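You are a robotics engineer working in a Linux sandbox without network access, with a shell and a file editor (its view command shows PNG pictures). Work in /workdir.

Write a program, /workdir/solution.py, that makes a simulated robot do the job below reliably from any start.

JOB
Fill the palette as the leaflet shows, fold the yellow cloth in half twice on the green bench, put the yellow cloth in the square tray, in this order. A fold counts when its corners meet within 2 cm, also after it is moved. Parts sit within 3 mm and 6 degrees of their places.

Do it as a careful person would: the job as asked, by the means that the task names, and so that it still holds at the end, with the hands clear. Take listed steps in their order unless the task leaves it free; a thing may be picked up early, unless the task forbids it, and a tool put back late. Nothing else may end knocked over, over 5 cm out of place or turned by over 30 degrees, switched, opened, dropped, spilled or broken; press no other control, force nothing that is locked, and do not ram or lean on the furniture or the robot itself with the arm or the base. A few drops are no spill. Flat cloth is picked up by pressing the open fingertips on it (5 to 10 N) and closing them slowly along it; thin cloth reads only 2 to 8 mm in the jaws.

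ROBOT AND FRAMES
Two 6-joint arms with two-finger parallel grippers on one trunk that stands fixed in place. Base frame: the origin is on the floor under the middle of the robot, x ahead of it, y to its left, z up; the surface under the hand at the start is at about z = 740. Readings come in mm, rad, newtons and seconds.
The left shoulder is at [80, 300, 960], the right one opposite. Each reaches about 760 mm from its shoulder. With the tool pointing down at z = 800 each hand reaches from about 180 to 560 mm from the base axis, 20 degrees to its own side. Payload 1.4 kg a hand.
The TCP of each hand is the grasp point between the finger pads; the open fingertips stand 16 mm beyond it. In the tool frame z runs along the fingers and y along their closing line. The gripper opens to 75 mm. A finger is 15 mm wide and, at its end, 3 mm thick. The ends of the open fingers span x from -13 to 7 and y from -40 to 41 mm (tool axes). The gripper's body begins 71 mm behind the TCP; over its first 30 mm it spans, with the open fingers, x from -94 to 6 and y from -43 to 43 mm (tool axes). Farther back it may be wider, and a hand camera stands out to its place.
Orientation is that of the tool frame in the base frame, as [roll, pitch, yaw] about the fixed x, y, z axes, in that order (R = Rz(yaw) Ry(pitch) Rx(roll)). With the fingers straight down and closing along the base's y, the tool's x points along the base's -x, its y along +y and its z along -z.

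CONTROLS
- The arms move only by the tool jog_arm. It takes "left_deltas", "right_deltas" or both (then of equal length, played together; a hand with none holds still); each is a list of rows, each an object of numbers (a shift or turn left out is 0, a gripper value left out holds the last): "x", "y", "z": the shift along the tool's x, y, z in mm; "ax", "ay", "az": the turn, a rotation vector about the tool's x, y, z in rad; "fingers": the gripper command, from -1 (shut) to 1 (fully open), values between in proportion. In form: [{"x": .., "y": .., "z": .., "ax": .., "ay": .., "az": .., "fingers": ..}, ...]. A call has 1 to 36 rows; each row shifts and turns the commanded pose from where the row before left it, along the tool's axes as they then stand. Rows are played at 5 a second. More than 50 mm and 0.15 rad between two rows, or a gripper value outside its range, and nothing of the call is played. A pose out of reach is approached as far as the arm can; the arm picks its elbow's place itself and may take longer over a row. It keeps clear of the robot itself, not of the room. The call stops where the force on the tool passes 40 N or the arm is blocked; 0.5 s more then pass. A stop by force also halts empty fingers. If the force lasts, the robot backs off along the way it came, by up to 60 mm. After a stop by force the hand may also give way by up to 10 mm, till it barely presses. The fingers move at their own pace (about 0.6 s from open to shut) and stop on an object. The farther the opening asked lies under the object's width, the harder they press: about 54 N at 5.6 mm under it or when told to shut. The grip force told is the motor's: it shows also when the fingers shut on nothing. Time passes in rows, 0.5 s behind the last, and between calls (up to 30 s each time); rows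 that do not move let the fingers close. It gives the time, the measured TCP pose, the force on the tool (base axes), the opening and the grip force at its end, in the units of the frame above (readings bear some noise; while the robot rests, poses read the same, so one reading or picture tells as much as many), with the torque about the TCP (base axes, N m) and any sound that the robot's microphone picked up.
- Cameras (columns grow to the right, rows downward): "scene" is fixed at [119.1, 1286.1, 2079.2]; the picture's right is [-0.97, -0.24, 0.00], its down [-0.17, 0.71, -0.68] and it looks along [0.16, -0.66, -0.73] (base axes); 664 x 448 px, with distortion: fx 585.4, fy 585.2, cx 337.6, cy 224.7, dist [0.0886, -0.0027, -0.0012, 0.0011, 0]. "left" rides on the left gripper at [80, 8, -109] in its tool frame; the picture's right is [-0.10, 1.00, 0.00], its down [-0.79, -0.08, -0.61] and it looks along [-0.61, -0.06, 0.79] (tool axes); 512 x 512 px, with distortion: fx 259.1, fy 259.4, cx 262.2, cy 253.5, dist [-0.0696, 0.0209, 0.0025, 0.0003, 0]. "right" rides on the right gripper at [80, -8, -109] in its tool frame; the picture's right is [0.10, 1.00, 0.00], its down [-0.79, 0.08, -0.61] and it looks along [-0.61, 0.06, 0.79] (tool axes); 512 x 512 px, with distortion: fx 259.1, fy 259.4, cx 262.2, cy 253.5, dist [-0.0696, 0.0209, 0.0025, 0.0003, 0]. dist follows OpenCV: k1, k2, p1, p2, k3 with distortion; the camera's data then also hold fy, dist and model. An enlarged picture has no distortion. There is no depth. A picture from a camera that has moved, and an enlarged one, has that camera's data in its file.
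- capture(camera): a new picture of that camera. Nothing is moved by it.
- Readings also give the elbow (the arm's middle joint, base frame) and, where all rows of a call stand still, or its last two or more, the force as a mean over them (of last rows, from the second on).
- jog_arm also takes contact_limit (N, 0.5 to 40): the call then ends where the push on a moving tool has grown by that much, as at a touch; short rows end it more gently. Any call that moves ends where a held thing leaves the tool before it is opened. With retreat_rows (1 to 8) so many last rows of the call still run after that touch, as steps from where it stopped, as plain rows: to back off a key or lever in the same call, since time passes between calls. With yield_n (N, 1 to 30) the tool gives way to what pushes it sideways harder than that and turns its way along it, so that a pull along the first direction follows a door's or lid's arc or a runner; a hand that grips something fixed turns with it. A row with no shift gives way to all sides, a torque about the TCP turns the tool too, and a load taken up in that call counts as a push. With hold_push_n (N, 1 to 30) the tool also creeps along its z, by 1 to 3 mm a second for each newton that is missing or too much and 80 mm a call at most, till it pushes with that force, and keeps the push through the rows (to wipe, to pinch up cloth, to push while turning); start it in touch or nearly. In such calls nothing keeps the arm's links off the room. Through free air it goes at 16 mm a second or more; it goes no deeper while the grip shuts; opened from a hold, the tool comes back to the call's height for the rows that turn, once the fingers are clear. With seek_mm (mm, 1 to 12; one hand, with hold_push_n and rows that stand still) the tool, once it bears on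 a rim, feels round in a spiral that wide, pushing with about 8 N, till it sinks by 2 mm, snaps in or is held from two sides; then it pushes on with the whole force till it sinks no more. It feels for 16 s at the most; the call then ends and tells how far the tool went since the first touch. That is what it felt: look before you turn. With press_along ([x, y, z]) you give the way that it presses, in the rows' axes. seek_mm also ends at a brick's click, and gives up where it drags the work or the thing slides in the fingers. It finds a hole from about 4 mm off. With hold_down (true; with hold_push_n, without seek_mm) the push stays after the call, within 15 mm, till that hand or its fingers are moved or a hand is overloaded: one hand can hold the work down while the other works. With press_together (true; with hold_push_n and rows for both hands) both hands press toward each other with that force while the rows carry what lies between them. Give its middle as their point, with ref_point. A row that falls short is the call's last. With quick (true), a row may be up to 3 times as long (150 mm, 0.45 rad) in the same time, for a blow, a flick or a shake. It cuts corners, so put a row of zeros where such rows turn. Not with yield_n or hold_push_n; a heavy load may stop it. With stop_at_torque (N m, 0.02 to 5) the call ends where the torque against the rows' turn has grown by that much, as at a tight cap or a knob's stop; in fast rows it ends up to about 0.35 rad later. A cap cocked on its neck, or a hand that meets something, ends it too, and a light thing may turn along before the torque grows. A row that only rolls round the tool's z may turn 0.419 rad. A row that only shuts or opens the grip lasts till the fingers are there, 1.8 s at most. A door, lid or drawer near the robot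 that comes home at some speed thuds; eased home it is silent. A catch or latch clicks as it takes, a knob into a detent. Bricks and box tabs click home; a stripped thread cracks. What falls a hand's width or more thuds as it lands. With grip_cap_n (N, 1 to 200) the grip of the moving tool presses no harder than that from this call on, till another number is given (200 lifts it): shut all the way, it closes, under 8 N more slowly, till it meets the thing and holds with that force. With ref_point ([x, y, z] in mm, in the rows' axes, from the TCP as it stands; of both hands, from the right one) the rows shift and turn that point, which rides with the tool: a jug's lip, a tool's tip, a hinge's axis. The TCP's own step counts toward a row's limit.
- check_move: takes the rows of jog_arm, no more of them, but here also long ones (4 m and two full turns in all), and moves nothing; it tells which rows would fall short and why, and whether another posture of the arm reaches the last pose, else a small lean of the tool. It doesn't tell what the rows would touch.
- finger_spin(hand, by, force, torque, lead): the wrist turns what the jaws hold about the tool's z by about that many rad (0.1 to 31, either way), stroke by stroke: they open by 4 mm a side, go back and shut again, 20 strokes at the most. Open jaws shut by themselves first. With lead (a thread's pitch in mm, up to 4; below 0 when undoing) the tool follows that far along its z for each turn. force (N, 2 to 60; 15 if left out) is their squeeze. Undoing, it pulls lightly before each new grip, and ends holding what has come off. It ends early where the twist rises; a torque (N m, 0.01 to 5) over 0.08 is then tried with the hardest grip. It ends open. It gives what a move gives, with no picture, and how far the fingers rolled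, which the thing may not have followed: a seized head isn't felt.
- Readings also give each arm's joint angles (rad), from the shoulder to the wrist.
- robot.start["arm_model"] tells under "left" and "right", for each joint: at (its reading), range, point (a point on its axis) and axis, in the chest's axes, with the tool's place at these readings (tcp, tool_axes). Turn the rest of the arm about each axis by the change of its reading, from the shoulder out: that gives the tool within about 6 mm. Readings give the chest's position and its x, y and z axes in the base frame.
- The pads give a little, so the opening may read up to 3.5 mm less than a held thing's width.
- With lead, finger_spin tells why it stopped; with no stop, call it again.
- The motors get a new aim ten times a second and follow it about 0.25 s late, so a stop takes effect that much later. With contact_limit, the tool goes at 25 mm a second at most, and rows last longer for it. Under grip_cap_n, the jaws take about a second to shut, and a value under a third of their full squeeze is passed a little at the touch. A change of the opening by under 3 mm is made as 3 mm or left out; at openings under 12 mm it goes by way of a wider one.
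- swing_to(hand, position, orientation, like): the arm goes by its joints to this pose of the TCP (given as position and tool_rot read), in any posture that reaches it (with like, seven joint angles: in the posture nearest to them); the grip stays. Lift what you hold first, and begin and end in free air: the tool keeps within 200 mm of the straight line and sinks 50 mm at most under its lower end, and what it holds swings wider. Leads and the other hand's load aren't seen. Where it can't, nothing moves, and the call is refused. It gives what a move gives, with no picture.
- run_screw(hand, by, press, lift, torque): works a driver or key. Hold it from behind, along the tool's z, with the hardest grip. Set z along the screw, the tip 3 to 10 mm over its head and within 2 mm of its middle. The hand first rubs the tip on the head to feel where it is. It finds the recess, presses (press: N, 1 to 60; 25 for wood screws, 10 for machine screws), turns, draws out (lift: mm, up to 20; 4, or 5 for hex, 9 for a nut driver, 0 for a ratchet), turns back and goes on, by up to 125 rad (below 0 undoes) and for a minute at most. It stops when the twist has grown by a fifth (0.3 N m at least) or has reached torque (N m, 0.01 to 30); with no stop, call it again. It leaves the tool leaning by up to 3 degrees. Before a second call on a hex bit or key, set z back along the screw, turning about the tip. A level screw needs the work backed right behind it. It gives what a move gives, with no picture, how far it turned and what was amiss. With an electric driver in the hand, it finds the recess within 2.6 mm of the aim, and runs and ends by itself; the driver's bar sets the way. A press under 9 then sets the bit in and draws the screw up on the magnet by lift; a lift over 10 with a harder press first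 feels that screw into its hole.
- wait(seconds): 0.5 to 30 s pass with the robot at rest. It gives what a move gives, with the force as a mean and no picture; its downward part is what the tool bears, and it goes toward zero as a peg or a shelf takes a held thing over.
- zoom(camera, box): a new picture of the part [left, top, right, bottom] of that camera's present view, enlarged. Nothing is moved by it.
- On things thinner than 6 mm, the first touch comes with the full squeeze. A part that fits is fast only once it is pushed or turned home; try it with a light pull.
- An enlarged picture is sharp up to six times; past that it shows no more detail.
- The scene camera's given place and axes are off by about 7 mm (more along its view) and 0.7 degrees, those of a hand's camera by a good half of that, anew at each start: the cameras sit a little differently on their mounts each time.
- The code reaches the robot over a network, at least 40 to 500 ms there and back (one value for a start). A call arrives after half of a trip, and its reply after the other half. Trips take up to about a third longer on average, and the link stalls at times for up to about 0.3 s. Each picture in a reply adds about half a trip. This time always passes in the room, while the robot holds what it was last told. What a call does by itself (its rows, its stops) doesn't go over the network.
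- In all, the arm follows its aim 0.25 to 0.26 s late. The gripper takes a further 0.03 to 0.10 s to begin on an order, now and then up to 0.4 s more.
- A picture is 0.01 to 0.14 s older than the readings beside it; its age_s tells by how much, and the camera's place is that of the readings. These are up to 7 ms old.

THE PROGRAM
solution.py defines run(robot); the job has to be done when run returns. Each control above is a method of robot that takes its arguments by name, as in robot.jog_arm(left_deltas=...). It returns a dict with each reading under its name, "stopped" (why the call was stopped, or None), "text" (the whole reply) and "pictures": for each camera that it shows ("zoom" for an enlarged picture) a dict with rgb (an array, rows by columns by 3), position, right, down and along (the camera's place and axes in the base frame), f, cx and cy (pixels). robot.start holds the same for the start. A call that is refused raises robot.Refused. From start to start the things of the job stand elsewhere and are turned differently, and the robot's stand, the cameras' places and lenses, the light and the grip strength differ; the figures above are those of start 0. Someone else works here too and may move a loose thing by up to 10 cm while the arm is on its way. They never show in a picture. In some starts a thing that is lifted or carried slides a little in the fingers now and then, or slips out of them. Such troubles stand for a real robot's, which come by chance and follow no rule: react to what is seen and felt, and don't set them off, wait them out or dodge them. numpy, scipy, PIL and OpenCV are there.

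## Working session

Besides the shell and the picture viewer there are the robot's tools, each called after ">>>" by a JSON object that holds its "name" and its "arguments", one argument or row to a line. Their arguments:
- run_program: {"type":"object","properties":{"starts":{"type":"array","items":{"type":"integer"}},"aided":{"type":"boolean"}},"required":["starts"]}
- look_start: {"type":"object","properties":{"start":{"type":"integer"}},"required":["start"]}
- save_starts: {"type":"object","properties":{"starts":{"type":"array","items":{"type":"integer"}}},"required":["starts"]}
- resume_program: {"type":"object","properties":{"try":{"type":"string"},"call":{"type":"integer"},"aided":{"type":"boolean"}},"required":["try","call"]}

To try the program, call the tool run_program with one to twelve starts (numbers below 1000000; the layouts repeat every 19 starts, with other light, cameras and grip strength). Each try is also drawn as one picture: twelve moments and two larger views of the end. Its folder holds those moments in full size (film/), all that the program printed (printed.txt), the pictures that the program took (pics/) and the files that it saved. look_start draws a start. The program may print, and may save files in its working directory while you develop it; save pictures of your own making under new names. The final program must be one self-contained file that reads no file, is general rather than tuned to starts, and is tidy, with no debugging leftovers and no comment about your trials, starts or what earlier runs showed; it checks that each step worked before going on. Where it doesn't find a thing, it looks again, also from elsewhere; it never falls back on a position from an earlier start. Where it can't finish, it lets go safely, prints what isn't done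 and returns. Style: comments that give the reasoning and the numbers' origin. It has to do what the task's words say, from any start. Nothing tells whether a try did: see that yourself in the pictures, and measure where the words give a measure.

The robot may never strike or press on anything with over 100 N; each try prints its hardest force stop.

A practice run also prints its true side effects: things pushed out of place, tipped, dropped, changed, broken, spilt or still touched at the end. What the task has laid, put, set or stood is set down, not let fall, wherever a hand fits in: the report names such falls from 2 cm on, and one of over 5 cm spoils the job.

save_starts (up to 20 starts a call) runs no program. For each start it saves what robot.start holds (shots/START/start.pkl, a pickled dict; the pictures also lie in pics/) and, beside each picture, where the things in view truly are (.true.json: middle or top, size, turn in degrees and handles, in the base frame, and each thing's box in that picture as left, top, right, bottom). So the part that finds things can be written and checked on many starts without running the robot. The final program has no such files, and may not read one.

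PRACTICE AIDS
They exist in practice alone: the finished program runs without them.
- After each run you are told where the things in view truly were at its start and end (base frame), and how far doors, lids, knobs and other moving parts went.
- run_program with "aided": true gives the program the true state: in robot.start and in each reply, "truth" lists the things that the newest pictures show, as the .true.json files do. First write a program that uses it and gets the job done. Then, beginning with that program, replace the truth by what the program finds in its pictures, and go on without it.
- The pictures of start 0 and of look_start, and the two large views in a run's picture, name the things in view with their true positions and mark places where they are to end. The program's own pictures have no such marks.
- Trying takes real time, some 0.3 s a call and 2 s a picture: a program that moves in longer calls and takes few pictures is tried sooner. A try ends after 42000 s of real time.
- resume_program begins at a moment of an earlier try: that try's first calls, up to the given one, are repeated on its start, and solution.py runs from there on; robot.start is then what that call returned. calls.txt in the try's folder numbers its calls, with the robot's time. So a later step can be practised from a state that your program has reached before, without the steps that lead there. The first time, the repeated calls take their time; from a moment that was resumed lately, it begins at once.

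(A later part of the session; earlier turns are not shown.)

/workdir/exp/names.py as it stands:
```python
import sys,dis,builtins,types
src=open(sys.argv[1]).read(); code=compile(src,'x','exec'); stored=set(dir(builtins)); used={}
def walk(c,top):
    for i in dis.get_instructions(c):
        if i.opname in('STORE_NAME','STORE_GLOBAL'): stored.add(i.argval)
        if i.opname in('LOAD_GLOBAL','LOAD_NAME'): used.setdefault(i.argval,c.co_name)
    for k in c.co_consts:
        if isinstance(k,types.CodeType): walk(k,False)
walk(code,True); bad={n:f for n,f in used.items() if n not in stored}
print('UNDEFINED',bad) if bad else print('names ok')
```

```bash
cd /workdir; ls; wc -l src/*.py solution.py; cat exp/e43.py; cat mk3.sh; cat mk2.sh
```

```text
__pycache__
cal
dry.sh
exp
mk.sh
mk2.sh
mk3.sh
pics
runs
shots
solution.py
src
src_028
src_029
src_033
src_034
src_035
src_036
src_043
src_044
src_049
src_050
src_051
src_052
src_053
src_056
src_058
src_059
start0
v
   361 src/10_base.py
   163 src/20_view.py
   247 src/30_calib.py
   262 src/35_bench.py
   228 src/40_pans.py
   338 src/45_fill.py
    50 src/50_tray.py
   241 src/60_clothsee.py
   727 src/70_fold.py
    46 src/90_run.py
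  2779 solution.py
  5442 total
# the real loop; after a success the cloth is undone and folded again
LIMIT[:]=[5000,25,3000]
def main(rig,pal):
    F=ready(rig,pal); mishaps=0; force=[False]; g=F.gap_at
    F.gap_at=lambda arm: 999 if force[0] else g(arm)
    while True:
        try:
            force[0]&=F.folded
            if F.advance(mishaps%4==3): STORY.append('\n DONE true %.0f real %d\n'%(gaps_true()[-1],time.time()-T0)); force[0]=True
            mishaps=0
        except Disturbed as e: trouble(e); mishaps+=1; F.put_down()
#!/bin/sh
# dev build of an experiment on the cloth
cd /workdir; cat src/[1-8]*.py exp/dev3.py "$@" > solution.py; python3 exp/names.py solution.py
#!/bin/sh
# dev build of the whole job
cd /workdir; cat src/*.py exp/dev2.py "$@" > solution.py; python3 exp/names.py solution.py
```

```bash
cd /workdir; cat src/70_fold.py
```

```text
# ------------------------------------------------------------------ spreading and folding the cloth

PRESS = 7.0   # N, within the 5 to 10 that flat cloth needs
BEYOND = 6.0  # the outer finger stands on the bench this far beyond the cloth, and ploughs its rim into the jaws
ASIDE = 25.0  # an edge is held this far from its corner
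FLAP = 33.0   # so much cloth lies ahead of the jaws once it has unrolled from them and is stroked flat
STAGGER = 2.5  # the top layer is laid this far to the left, for in the second fold it has the shorter way
BITE = 36.0   # the jaws' opening at a rim
# How to plough: the jaws' opening, how far beyond the rim the outer finger stands, the rim's thickness, the push.
# A fold that four layers round stands higher, and lifts a finger that isn't pressed down hard.
RIM, FOLD = (BITE, BEYOND, 2.0, PRESS + 2), (58.0, 12.0, 2.3, 17.0)
ONE_LAYER = 2.85  # a loop of one layer reads 1.6 to 2.8 mm in the jaws
FOLDS = 6     # after so many tries at both folds, the cloth is left as it is
RIGHTMOST = 42.0  # with the cloth's middle at this y, the upright left hand still reaches its right edge
ROOM = 38.0   # between cloth and palette: the cloth lands up to 15 mm off, and a border that touches is rucked up
PARTINGS = np.array([level(angle) for angle in np.pi / 2 + 0.15 * np.arange(-8, 9)])
# More lean toward the other hand, and lean away from the robot.
EASINGS = sorted(((lean, out) for lean in np.arange(-5, 8) / 10 for out in np.arange(10) / 10), key=lambda easing: abs(easing[0]) + easing[1])


def extents(arm, T):
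    """How far a hand, its wrist and its shoulder reach toward the other arm's side, for each of the PARTINGS."""
    wrist = apply(arm.read_of(T), -WRIST_TO_TCP)
    along = arm.side * np.vstack([apply(T, hand_points(42)), wrist, arm.base]) @ PARTINGS.T
    along[-2:] -= 75  # with a gap of 35 mm, the wrists stay 10 mm farther apart than the robot demands
    return -along.min(0)


class Hold:
    """Where the fingertips are to stand at an end of the cloth, and along which heading the jaws close there."""

    def __init__(self, end, turn=0.0, aside=13.0):
        """At a flat corner they plough the edge that leaves its diagonal at `turn`; anything else they take from both sides."""
        self.end = end
        self.lean, self.floor = 0.0, BENCH  # the hand's lean, and the fingertips' height as read on the bench
        if end.flat:
            self.opening, self.aside, self.across, self.along = BITE, ASIDE, heading(end.inward) - turn, level(heading(end.inward) + turn)
        else:
            self.opening, self.aside, self.across, self.along = 44.0, aside, heading(end.inward) + np.pi / 2, end.inward
        self.tips = end.point + self.along * self.aside + level(self.across) * (self.opening / 2 - BEYOND) * end.flat

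    def moved_by(self, view):
        """How far from its place a picture from close by shows the end; None if it isn't there."""
        end = self.end
        last = outermost(view, end.point + UP * end.height, -end.inward, 32)
        if last is not None and not end.flat:
            places = yellow_near(view, last, 36) - last
            aside = places[places @ end.inward < 17] @ level(self.across)
            last = last + level(self.across) * (aside.min() + aside.max()) / 2
            self.opening = np.clip(np.ptp(aside) + 14, 34, 56)
        return None if last is None else at_height(last - end.point, 0)


class Folder:
    """Spreads the cloth between palette and tray, folds it twice and lays it in the tray."""

    def __init__(self, rig, palette):
        self.rig, self.palette, self.chance = rig, palette, np.random.default_rng(0)
        self.bench = self.cloth = None
        self.tray = self.tray_home = self.tray_aside = None
        self.place = None    # the middle of the spread cloth
        self.spot = None     # where to look for the cloth
        self.hem = None      # the x of the folded cloth's near edge
        self.line = None     # the y midway between the hands that hold it
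        self.holds = {}
        self.used = []       # places where the jaws have just let go of the cloth
        self.missed = []     # and where they found nothing to take
        self.far_next = False
        self.folded = False  # well or not
        self.rounds = 0      # of spreading, since the last fold
        self.tries = [0, 0]  # at the first fold and at the second
        self.gap = None      # between the corners, as seen in the tray

    # ---- making room

    def look_round(self):
        self.bench = survey(self.rig, self.palette)
        self.tray = find_tray(self.bench.views)
        note('tray', self.tray[:3, 3], round(heading(self.tray[:3, 0]), 2), 'true', TRUTH['square tray']['centre'], TRUTH['square tray']['yaw'], 'log', len(LOG))  #dev

    def move_tray(self, goal, within, turn):
        """Slides the tray till it is seen to stand near a pose, for it may swivel in the jaws; tells whether it had to."""
        for slides in range(5):
            miss = inverse(goal) @ self.tray
            left_over = wrap(4 * heading(miss[:3, 0])) / 4
            if norm(miss[:3, 3]) < within and abs(left_over) < turn:
                return slides > 0
            self.rig.move(self.rig.left, above(self.rig.left), parked(self.rig.left))
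            note('slide to', goal[:3, 3], round(heading(goal[:3, 0]), 2))  #dev
            try:
                slide_tray(self.rig, self.bench, self.tray, pose(goal[:3, 3], rot_z(-left_over) @ self.tray[:3, :3]))
            except Disturbed:
                note('TROUBLE slide', traceback.format_exc()[-200:])  #dev
                self.put_down()
            self.look_round()
        raise Disturbed("the tray doesn't go where it is wanted")

    def plan_room(self):
        """Chooses where the cloth is to lie, and where the tray is to stand meanwhile, to the right of it."""
        self.look_round()
        bench, points = self.bench, Bench.grid.points(BENCH)
        x, y = points[..., 0], points[..., 1]
        self.hem = max(bench.near + 42, 295)  # nearer than that, a hand's camera meets the robot
        board = ndimage.binary_opening(bench.wood & (self.out_from_tray(points) > 25) & (bench.to_cloth > 12), iterations=4)
        by_palette, by_board = (y[thing & (x > 240) & (x < self.hem + SIDE) & (y > 0)].min(initial=400) - SIDE / 2 for thing in (bench.palette, board))
        # Each hand has to reach the other one's side of the cloth; for that, its edge may lie on the thin board.
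        middle = np.clip(min(by_palette - ROOM + 4, by_board - 10), RIGHTMOST, 65)
        # Where the leaflet stands close, the open cloth has to lie nearer than the folded one.
        far = bench.far[abs(y[:, 0] - middle) < SIDE / 2].min()
        self.spot = self.place = np.array([np.clip(far - SIDE - 10, max(bench.near + 35, 245), self.hem) + SIDE / 2, middle, BENCH])
        # The tray's middle stays 50 mm from the bench's end, which pictures show up to 15 mm too far out.
        aside = max(bench.right_end + 65, min(middle - SIDE / 2 - 75 - TRAY_HALF, self.tray[1, 3]))
        self.tray_home, self.tray_aside = self.tray, pose([self.hem + 86, aside, TRAY_FLOOR])
        note('room', self.place, 'end', round(bench.right_end))  #dev

    def out_from_tray(self, points):
        """How far points lie outside the tray's walls."""
        return np.abs(apply(inverse(self.tray), points)[..., :2]).max(-1) - TRAY_HALF

    # ---- taking hold

    def ways_to(self, arm, hold):
        """The poses, each with its cost, in which the fingers come down on a hold beside the palette and the tray."""
        ways = []
        for turn in (0, 0.2, -0.2) if hold.end.flat else (0, 0.3, -0.3, 0.6, -0.6, 0.9, -0.9):
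            for cost, T in stances(self.bench, arm, hold.tips, hold.across + turn):
                fingers = apply(T, finger_points(hold.opening))
                on_palette = within(*apply(inverse(self.palette), fingers).T[:2], np.add(PALETTE_HALF, 3))
                on_wall = abs(self.out_from_tray(fingers) + TRAY_WALL / 2) < 8
                if not (on_palette | on_wall).any():
                    ways.append((cost + 0.9 * abs(turn), T))
        return ways

    def grips_for(self, holds):
        """The cheapest stances ({arm: pose}) for holds ({arm: Hold}) that leave a gap between the hands, or None."""
        arms, costs, poses = self.rig.arms, [], []
        tips = [holds[arm].tips if arm in holds else tips_of(arm.pose) for arm in arms]
        for arm in arms:
            # Each hand has to face the other one, or the edge between them twists.
            line = unit(tips[1] - tips[0]) * arm.side
            ways = [(cost, T) for cost, T in self.ways_to(arm, holds[arm]) if level(yaw_of(T)) @ line > -0.2] if arm in holds else [(0, arm.pose)]
            costs.append([cost for cost, _ in ways])
            poses.append([T for _, T in ways])
        if not all(poses):
            return None
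        reach = [np.array([extents(arm, T) for T in each]) for arm, each in zip(arms, poses)]
        cost = np.add.outer(*costs)
        cost[(reach[0][:, None] + reach[1][None]).min(2) > -35] = np.inf
        best = np.unravel_index(cost.argmin(), cost.shape)
        return {arm: each[index] for arm, each, index in zip(arms, poses, best) if arm in holds} if cost[best] < np.inf else None

    def is_fresh(self, point):
        return all(norm(point - other) > 25 for other in self.missed)

    def pairs(self):
        """Pairs of ends, the likeliest neighbouring corners first: (holds, 1 if the cloth lies on the robot's side of them, else -1)."""
        cloth, pairs = self.cloth, []
        ends = [end for end in cloth.ends() if self.is_fresh(end.point)]
        for left, right in ((a, b) for a in ends for b in ends if a.point[1] > b.point[1] + 60):
            line = right.point - left.point
            beyond = np.mean((cloth.points - left.point) @ np.cross(UP, line) > 0)
            # Neighbours are at most a side apart, and have most of the cloth on one side of their line.
            cost = 3.5 * max(0, min(beyond, 1 - beyond) - 0.2) + 4 * (norm(line) > SIDE + 25) - norm(line) / 180
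            cost += 1.2 * max(0, abs(heading(line) + np.pi / 2) - 0.4)
            # A pleat or twist that was held only falls out when the cloth hangs from its other ends.
            cost += sum(0.9 * any(norm(end.point - point) < 70 for point in self.used) - end.merit for end in (left, right))
            cost += 0.2 * min(self.rounds, 3) * self.chance.normal()  # the same choice might lead to the same heap again
            way = 1 if beyond < 0.5 else -1
            # Laid down away from the robot, the cloth turns its untouched corners to the hands.
            pairs.append((cost - 0.25 * way, {self.rig.left: Hold(left, way * np.pi / 4), self.rig.right: Hold(right, -way * np.pi / 4)}, way))
        return [pair[1:] for pair in sorted(pairs, key=lambda pair: pair[0])]

    def catch(self, arm, T, hold):
        """Pinches an end of the cloth, after a close look at it, till the jaws hold it."""
        rig = self.rig
        self.missed.append(hold.end.point)
        for _ in range(3):
            rig.move(arm, above(arm, BENCH + 40, T), opening=hold.opening)
            moved = hold.moved_by(rig.look(arm, hold.end.point, 140))
            note('  sight', arm.name, hold.end.flat, hold.end.point, moved, 'true', min(own() - hold.end.point, key=norm), 'log', len(LOG) - 1)  #dev
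            if moved is None:
                raise Disturbed("the cloth isn't where it was")
            hold.tips, hold.end.point = hold.tips + moved, hold.end.point + moved
            T = (self.grips_for({arm: hold}) or {arm: eased(arm, shifted(T, moved))})[arm]
            if norm(rot_vector(T[:3, :3].T @ arm.pose[:3, :3])) > 0.2:
                rig.move(arm, above(arm, BENCH + 40, T))
            pinch(rig, arm, T, hold.opening, PRESS)
            slid, w0 = tips_of(arm.pose) - tips_of(T), arm.width  #dev
            # A finger that skids far takes the cloth along.
            hold.floor, aside = tips_of(arm.pose)[2], (tips_of(arm.pose) - hold.end.point) @ hold.along
            hold.aside = np.clip(aside, ASIDE - 3, ASIDE + 6) if hold.end.flat else aside
            rig.play({arm: [above(arm, BENCH + 22, arm.pose)]}, step=10)
            note('  pinch', arm.name, 'slid', slid, 'w', w0, arm.width, 'lean', round(np.arccos(-T[2, 2]), 2), 'yaw', round(yaw_of(T) / DEG), 'held', min(apply(inverse(arm.pose), own()), key=norm))  #dev
            if arm.width > 1.2:
                hold.lean = np.arcsin(T[:3, 2] @ level(yaw_of(T)))
                self.holds[arm] = hold
                self.missed.pop()
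                return
            rig.fingers([arm], 30, 2)
            rig.move(arm, above(arm, BENCH + 40, arm.pose), step=15)
            hold.tips, hold.opening = hold.tips + (level(hold.across) if hold.end.flat else hold.end.inward) * 3, hold.opening + 6
        raise Disturbed("the jaws don't catch the cloth")

    def take(self, holds):
        """Brings the hands in from their own sides and takes the holds, the doubtful one first; tells whether they get at them."""
        grips = self.grips_for(holds)
        if grips is None:
            return False
        note('TAKE', [(a.name, bool(h.end.flat), round(float(h.end.merit), 1), int(norm(own() - h.end.point).argmin()), round(norm(own() - h.end.point).min())) for a, h in holds.items()])  #dev
        wide = {arm: arm.within_reach(shifted(T, [0, arm.side * 50, 110])) for arm, T in grips.items()}
        self.rig.move_both({arm: [above(arm), wide[arm], above(arm, BENCH + 70, T)] for arm, T in grips.items()}, opening=40)
        for arm in sorted(grips, key=lambda arm: holds[arm].end.flat):
            self.catch(arm, grips[arm], holds[arm])
        return True

    def let_go(self, arms, opening=30):
        self.rig.fingers(arms, opening, 2)
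        self.rig.move_both({arm: [above(arm, tips_of(arm.pose)[2] + 45, arm.pose)] for arm in arms}, step=20)

    def put_down(self):
        """After a mishap: lowers what the hands still hold onto the middle of the bench, and lets go of it."""
        rig = self.rig
        holding = [arm for arm in rig.arms if arm.opening == 0 and arm.width > 0.3 and tips_of(arm.pose)[2] > BENCH + 60]
        if holding:
            half = np.clip(self.span() / 2, 120, 135) if len(holding) == 2 else 0
            if len(holding) == 1:
                rig.fingers([rig.other(holding[0])], 30, 2)
                step_aside(rig, rig.other(holding[0]), 150)
            rig.play({arm: [arm.within_reach(leaning(arm, self.place + [x, arm.side * half, up], -arm.side * (np.pi / 2 if half else 0), 0.03))
                            for x, up in ((-100, 240), (60, 25))] for arm in holding}, step=30)
        rig.fingers(rig.arms, 30, 2)
        for arm in sorted(rig.arms, key=lambda arm: -tips_of(arm.pose)[2]):
            step_aside(rig, arm, 50)

    def span(self):
        return norm(tips_of(self.rig.left.pose) - tips_of(self.rig.right.pose))
< truncated lines 239-489 >
... far = self.cloth.axes()
        corner, outward = self.cloth.frame()[3 if arm is rig.left else 0], unit(way * arm.side - far)
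        other = rig.other(arm)
        rig.move(other, above(other, BENCH + 130, shifted(other.goal, [0, other.side * max(0, 330 - other.side * other.goal[1, 3]), 0])))
        for lean in (0.28, 0.0):
            poses = (above(arm, BENCH + 55, camera_on(arm, hand_down(heading(-outward) + turn, lean), corner, 190, (0, -0.35)))
                     for turn in (0, 0.3, -0.3, 0.6, -0.6, 0.9, -0.9))
            T = next((T for T in poses if self.bench.allows(arm, T, BENCH + 45, 0.04)), None)
            if T is None:
                continue
            rig.move(arm, T, opening=JAW)
            view = rig.look(arm, corner, 170)
            points = stacked_corners(view, corner, outward)
            if points is not None:
                ray = unit(points[0] - view.pose[:3, 3])
                points = points - np.outer(points @ ray, ray)  # a picture doesn't tell how far away they are
                gaps.append(norm(points[:, None] - points).max())
        note('  GAP', arm.name, np.round(gaps), 'log', len(LOG) - 1); DEV_GAP(gaps)  #dev
        return min(gaps, default=np.inf)

    def open_up(self):
        """Undoes the folds: hangs the cloth from its two upper corners, which are neighbours, and lays it out."""
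        rig, frame = self.rig, self.cloth.frame()
        left, right = rig.arms
        way, far = self.cloth.axes()
        twice = frame[3, 1] - frame[0, 1] < 0.75 * SIDE
        rig.move(left, above(left), parked(left))
        site = self.take_top(right, frame[3 if twice else 0], ONE_LAYER + 0.5)
        if twice:
            # Turned back along the diagonal, the top corner lays bare the next one. The hand leans away, to make room.
            rig.move(right, *[right.within_reach(on_tips(site + share * (far * 70 - way * 110) + UP * up, hand_down(1.1, lean)))
                              for share, up, lean in ((0.4, 60, 0.45), (1, 60, 0.85))], step=18)
            report('  bared'); scene_at(rig, site + [60, -60, 0], 400)  #dev
        self.take_top(left, frame[3], ONE_LAYER + 0.5)
        self.lay_out(self.hang(self.place[0] - 100), 1)

    # ---- the second fold, and the tray

    def sideways(self, arm, tips, way, pitch=0.0, lean=0.0):
        """A hand's pose with the jaws closing along `way`, and pitched toward it; more, or leant outward, where the reach needs it."""
        for more, out in EASINGS:
            T = pitched(on_tips(tips, hand_down(heading(way) - np.pi / 2, lean + out)), way, pitch + arm.side * more)
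            if more >= 0 and self.bench.allows(arm, T, BENCH + 33, 0.05, 24):
                return T
        raise Disturbed("a point is out of reach")

    def ploughing(self, arm, rim, way, opening, beyond, lean):
        """The level stance from which a hand ploughs a rim; it is turned, and at last leant, where the reach needs it."""
        for more, turn in sorted(((more, turn) for more in np.arange(14) / 20 for turn in np.arange(-5, 5) / 10), key=lambda each: each[0] + 0.4 * abs(each[1])):
            closing = level(heading(way) + turn)
            T = on_tips(rim + closing * (opening / 2 - beyond - 4 * abs(turn)), hand_down(heading(closing) - np.pi / 2, lean + more))
            stroke = [pitched(shifted(T, closing * go + UP * up), -closing, tilt) for go, up, tilt in ((0, -8, 0.05), (0, 14, 0.05), (opening / 3, 0, 0.17))]
            if all(self.bench.allows(arm, each, BENCH + 10, 0.03, opening) for each in stroke):
                return T
        raise Disturbed("the cloth's rim is out of reach")

    def plough(self, arm, corner, along, way, least, manner=RIM, lean=0.0):
        """Takes all layers at the cloth's right edge, `along` it from a corner, till the jaws read `least`; `way` points into the cloth.

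        Gives the corner's place, on the flat cloth, from the line that the jaws hold.
        """
        rig, (bite, beyond, thickness, force) = self.rig, manner
        for opening in bite + np.array([0, 4, 8]):
            rig.move(arm, above(arm, BENCH + 45, self.ploughing(arm, corner + along, way, opening, beyond, lean)), opening=opening)
            view = rig.look(arm, corner + along, 200)
            # Far from the corner, only the rim counts.
            corner = outermost(view, corner, -unit(way + unit(along)), 65) if norm(along) < 50 else corner
            rim = None if corner is None else outermost(view, corner + along, -way, 40, 8)
            if rim is None:
                raise Disturbed("the cloth isn't where it was")
            corner = at_height(corner, BENCH)
            corner = corner + way * ((rim - corner) @ way)
            note('  rim', arm.name, 'corner', corner, 'log', len(LOG) - 1); before = own()  #dev
            T = self.ploughing(arm, corner + along, way, opening, beyond, lean)
            # The cloth stays with the inner finger from where that comes down.
            down = pinch(rig, arm, T, opening, force, level(yaw_of(T) + np.pi / 2), thickness, 2.0)
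            held = at_height(corner - tips_of(down) - down[:3, 1] * opening / 2, 0)
            note('  PLOUGH', arm.name, opening, 'w', arm.width, 'down', tips_of(down) - tips_of(T), 'slid', tips_of(arm.pose) - tips_of(down), 'lean', round(np.arccos(-T[2, 2]), 2), round(yaw_of(T), 2), (own() - before)[IDX].astype(int).tolist(), 'corner', held[:2], 'held', DEV_HELD(arm))  #dev
            rig.play({arm: [above(arm, tips_of(arm.pose)[2] + 14, arm.pose)]}, step=10)
            if arm.width > least:
                return held
            self.let_go([arm])
        raise Disturbed("the jaws don't catch the cloth")

    def sight_corner(self, arm, guess, way, onward, reach):
        """Where a corner of the cloth would lie if it were flat, from its two edges; these run back from it against `way` and along `onward`."""
        view = self.rig.look(arm, guess + (onward - way) * 20, 230)
        tip = outermost(view, guess, unit(way - onward), reach)
        if tip is None:
            return None
        edges = [outermost(view, tip + along * 40, out, 35, 6) for along, out in ((-way, -onward), (onward, way))]
        note('   sight', arm.name, 'tip', tip, 'edges', edges, 'true', min(own(), key=lambda p: norm(p - tip) + p[2]), 'log', len(LOG) - 1)  #dev
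        hem, side = (tip if edge is None else edge for edge in edges)
        return at_height(hem + way * ((side - hem) @ way), BENCH)

    def fold_again(self):
        """Turns the right half of the doubled cloth over onto the left half, like a page.

        The left hand takes the two corners: it can end with its fingers pointing back along the
        page, which then slides out of them without a bend. The right hand takes the first fold's end.
        """
        rig, frame = self.rig, self.cloth.frame()
        left, right = rig.arms
        way, far = self.cloth.axes()
        TAG[0] = 'fold2'  #dev
        lower = frame[3] - way * 12  # outlines show too large, and the plough drags the cloth a little
        draw_back(rig)
        rig.move_both({left: [self.sideways(left, frame[0] + way * 60 + far * 30 + UP * 110, way)],
                       right: [self.sideways(right, frame[1] - way * 130 + UP * 110, way, 0, -0.3)]}, opening=40)
        corner = self.plough(left, frame[0], far * 26, way, 2.35)
        self.tries[1] += 1
        starts = {left: at_height(tips_of(left.pose), BENCH)}
        rig.move(left, self.sideways(left, starts[left] + way * 8 + UP * 28, way, 0.15), step=12)
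        report('  lifted'); note('   held', DEV_HELD(left)); rig.look(left, starts[left] + corner * 0.6, 130)  #dev
        # Pitched to the left, this hand makes room for the other one. It draws the fold's end along a little.
        rig.move(left, self.sideways(left, starts[left] + way * 30 + UP * 34, way, 0.68, 0.1), step=12)
        self.plough(right, frame[1] + (way - far) * 20, -far * 20, way, 1.2, lean=-0.2)
        # The edge between the hands has 15 to 20 mm of slack. Pulled taut, it would fling them apart when one lets go.
        starts[right] = at_height(tips_of(right.pose), BENCH) + far * 15
        span = (starts[right] - tips_of(left.pose)) @ far
        # From the lower corners to each hand, once the page lies flat. Upper corners that fall a little short leave the lower ones in view.
        holds = {left: way * (corner @ way + 4) - far * (corner @ far - 3)}
        holds[right] = far * (holds[left] @ far + span) - way * 49
        # How each hand is pitched and leant, at the start and at the end.
        turns = {left: np.array([(0.68, 0.1), (0.8, 0.0)]), right: np.array([(-0.55, -0.2), (-0.7, 0.1)])}

        def over(short, up):
            """The hands' poses `short` of where the cloth in their jaws would end on the lower corners."""
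            share = 1 - short / (SIDE - 64)
            return {arm: self.sideways(arm, start + share * (lower + holds[arm] - start) + UP * max(up, 26 * (arm is right)), way,
                                       *turns[arm][0] + share * (turns[arm][1] - turns[arm][0])) for arm, start in starts.items()}

        def go(*stations, step=22):
            rig.move_both({arm: [over(*station)[arm] for station in stations] for arm in rig.arms}, step=step)
            if min(left.width, right.width) < 1:
                raise Disturbed("the cloth slipped out of a hand")

        go((210, 60), step=15)
        report('  up'); note('   held', DEV_HELD(left), 'span', round(span))  #dev
        # The fold rolls only one way, so the page stays slack till the lower corners have been seen.
        go((170, 88), (130, 96), (95, 88), (70, 80), (50, 62), (34, 46))
        seen = self.sight_corner(left, lower, way, far, 40)
        report('  close'); note('   lower', lower, 'seen', seen, 'holds', holds[left][:2], 'held', DEV_HELD(left))  #dev
        lower = lower if seen is None or norm(seen - lower) > 30 else seen
        go((14, 26), (0, 14), step=12)
        rig.settle({left: over(0, 14)[left]}, 2.5, 1)
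        report('  over'); note('   tips', [tips_of(arm.pose) for arm in rig.arms], 'off', [tips_of(arm.pose) - tips_of(over(0, 14)[arm]) for arm in rig.arms]); rig.look(left, lower, 180)  #dev
        # The hind finger stands while the jaws open, and the fold's end unrolls ahead of it.
        T = right.within_reach(shifted(right.pose, right.pose[:3, 1] * 8))
        right.aim = right.read
        rig.play({right: [T]}, step=8, opening=22)
        for by in (UP * 45 - way * 15, UP * 90 - way * 110):
            rig.play({right: [right.within_reach(shifted(T, by))]}, step=20)
        report('  right off')  #dev
        left.aim = left.read
        T = shifted(left.pose, -left.pose[:3, 1] * 7)
        rig.play({left: [left.within_reach(T)]}, step=7, opening=17)
        rig.play({left: [left.within_reach(shifted(T, way * go + UP * up)) for go, up in ((34, 12), (50, 50))]}, step=10)
        self.spot = lower + (far - way) * SIDE / 4
        say('fold2'); rig.look(left, lower, 180)  #dev
        rig.move(right, above(right), parked(right))
        iron(rig, self.bench, left, lower - way * 3 + far * 22, way)
        say('iron2')  #dev

    def put_in_tray(self):
        """Brings the tray up to the folded cloth, and draws the cloth over the wall by the middle of its last fold.

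        The hand is pitched toward the cloth. That rolls the fold up into a stiff rod, which takes all layers along alike.
        """
        rig, arm, frame = self.rig, self.rig.left, self.cloth.frame()
        way, far = self.cloth.axes()
        TAG[0] = 'tray'  #dev
        middle = (frame[0] + frame[1]) / 2
        goal = pose(at_height(middle - way * (TRAY_HALF + 32), TRAY_FLOOR), rot_z(heading(far)))
        goal[0, 3] = max(goal[0, 3], self.bench.near + TRAY_HALF - 15)
        self.move_tray(goal, 14, 0.1)
        rig.move_both({rig.right: [parked(rig.right)], arm: [self.sideways(arm, middle + way * 30 + UP * 110, way)]}, opening=40)
        self.plough(arm, frame[0], far * 70, way, 2.0, FOLD)
        start = at_height(tips_of(arm.pose), BENCH)
        # The cloth trails 115 mm behind the jaws and unrolls 40 mm ahead of them, in a tray that is 208 mm wide inside.
        inside = at_height(self.tray[:3, 3] - way * 45 - start + far * ((start - middle) @ far), 0)
        self.spot = self.tray[:3, 3]
        rig.move(arm, *[self.sideways(arm, start + share * inside + UP * up, way, 0.8) for share, up in
                        ((-0.03, 24), (0.03, 42), (0.12, 58), (0.45, 58), (0.8, 50), (0.92, 40), (1, 24))], step=16)
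        self.let_go([arm], 26)
        say('tray')  #dev

    # ---- the steps

    def advance(self, stalled):
        """Looks at the cloth and does what comes next; tells whether it lies well folded in the tray."""
        rig = self.rig
        TAG[0] = 'look'  #dev
        cloth = self.cloth = see_cloth(rig, self.spot)
        DEV_SEEN(self)  #dev
        self.holds, self.spot = {}, cloth.middle
        in_tray, sound = self.out_from_tray(cloth.middle) < 0, self.folded and not stalled
        # The job allows 20 mm, and the pictures show some less than there is. Every try leaves kinks,
        # so the next is less and less likely to be better.
        first, second = 18 + 3 * self.tries[0], 16 + 1.5 * self.tries[1] + 100 * (self.tries[1] >= FOLDS)
        if sound and in_tray:
            TAG[0] = 'intray'  #dev
            self.gap = self.gap_at(rig.left)
            if self.out_from_tray(cloth.frame()).max() < 12 and self.gap < second + 1:
                return True
        elif sound and cloth.lies_as(SIDE / 2, SIDE / 2):
            TAG[0] = 'stack'  #dev
            if self.gap_at(rig.left) < second:
                return self.put_in_tray()
        elif sound and cloth.lies_as(SIDE, SIDE / 2):
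            TAG[0] = 'check1'  #dev
            if all(self.gap_at(arm) < first for arm in rig.arms):
                return self.fold_again()
        TAG[0] = 'open' if self.folded else 'round%d' % self.rounds  #dev
        # Both hands have to reach a folded cloth in the tray, so the tray goes only just out of the way.
        aside = pose([self.tray_aside[0, 3], self.place[1] - SIDE / 2 - 40 - TRAY_HALF, TRAY_FLOOR]) if sound and in_tray else self.tray_aside
        if self.move_tray(aside, 22, 0.14):
            self.spot = self.tray[:3, 3] if in_tray else self.spot
            self.cloth = see_cloth(rig, self.spot)
        if sound:
            self.open_up()
        elif in_tray or stalled:
            self.fetch()
        else:
            self.spread()

    def fold_into_tray(self):
        mishaps = 0  # in a row
        self.plan_room()
        for _ in range(60):
            try:
                if self.advance(mishaps % 4 == 3):
                    return
                mishaps = 0
            except Disturbed as error:
                trouble(error)  #dev
                mishaps += 1
                self.put_down()
        raise GiveUp("the cloth's corners don't come to meet")
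```

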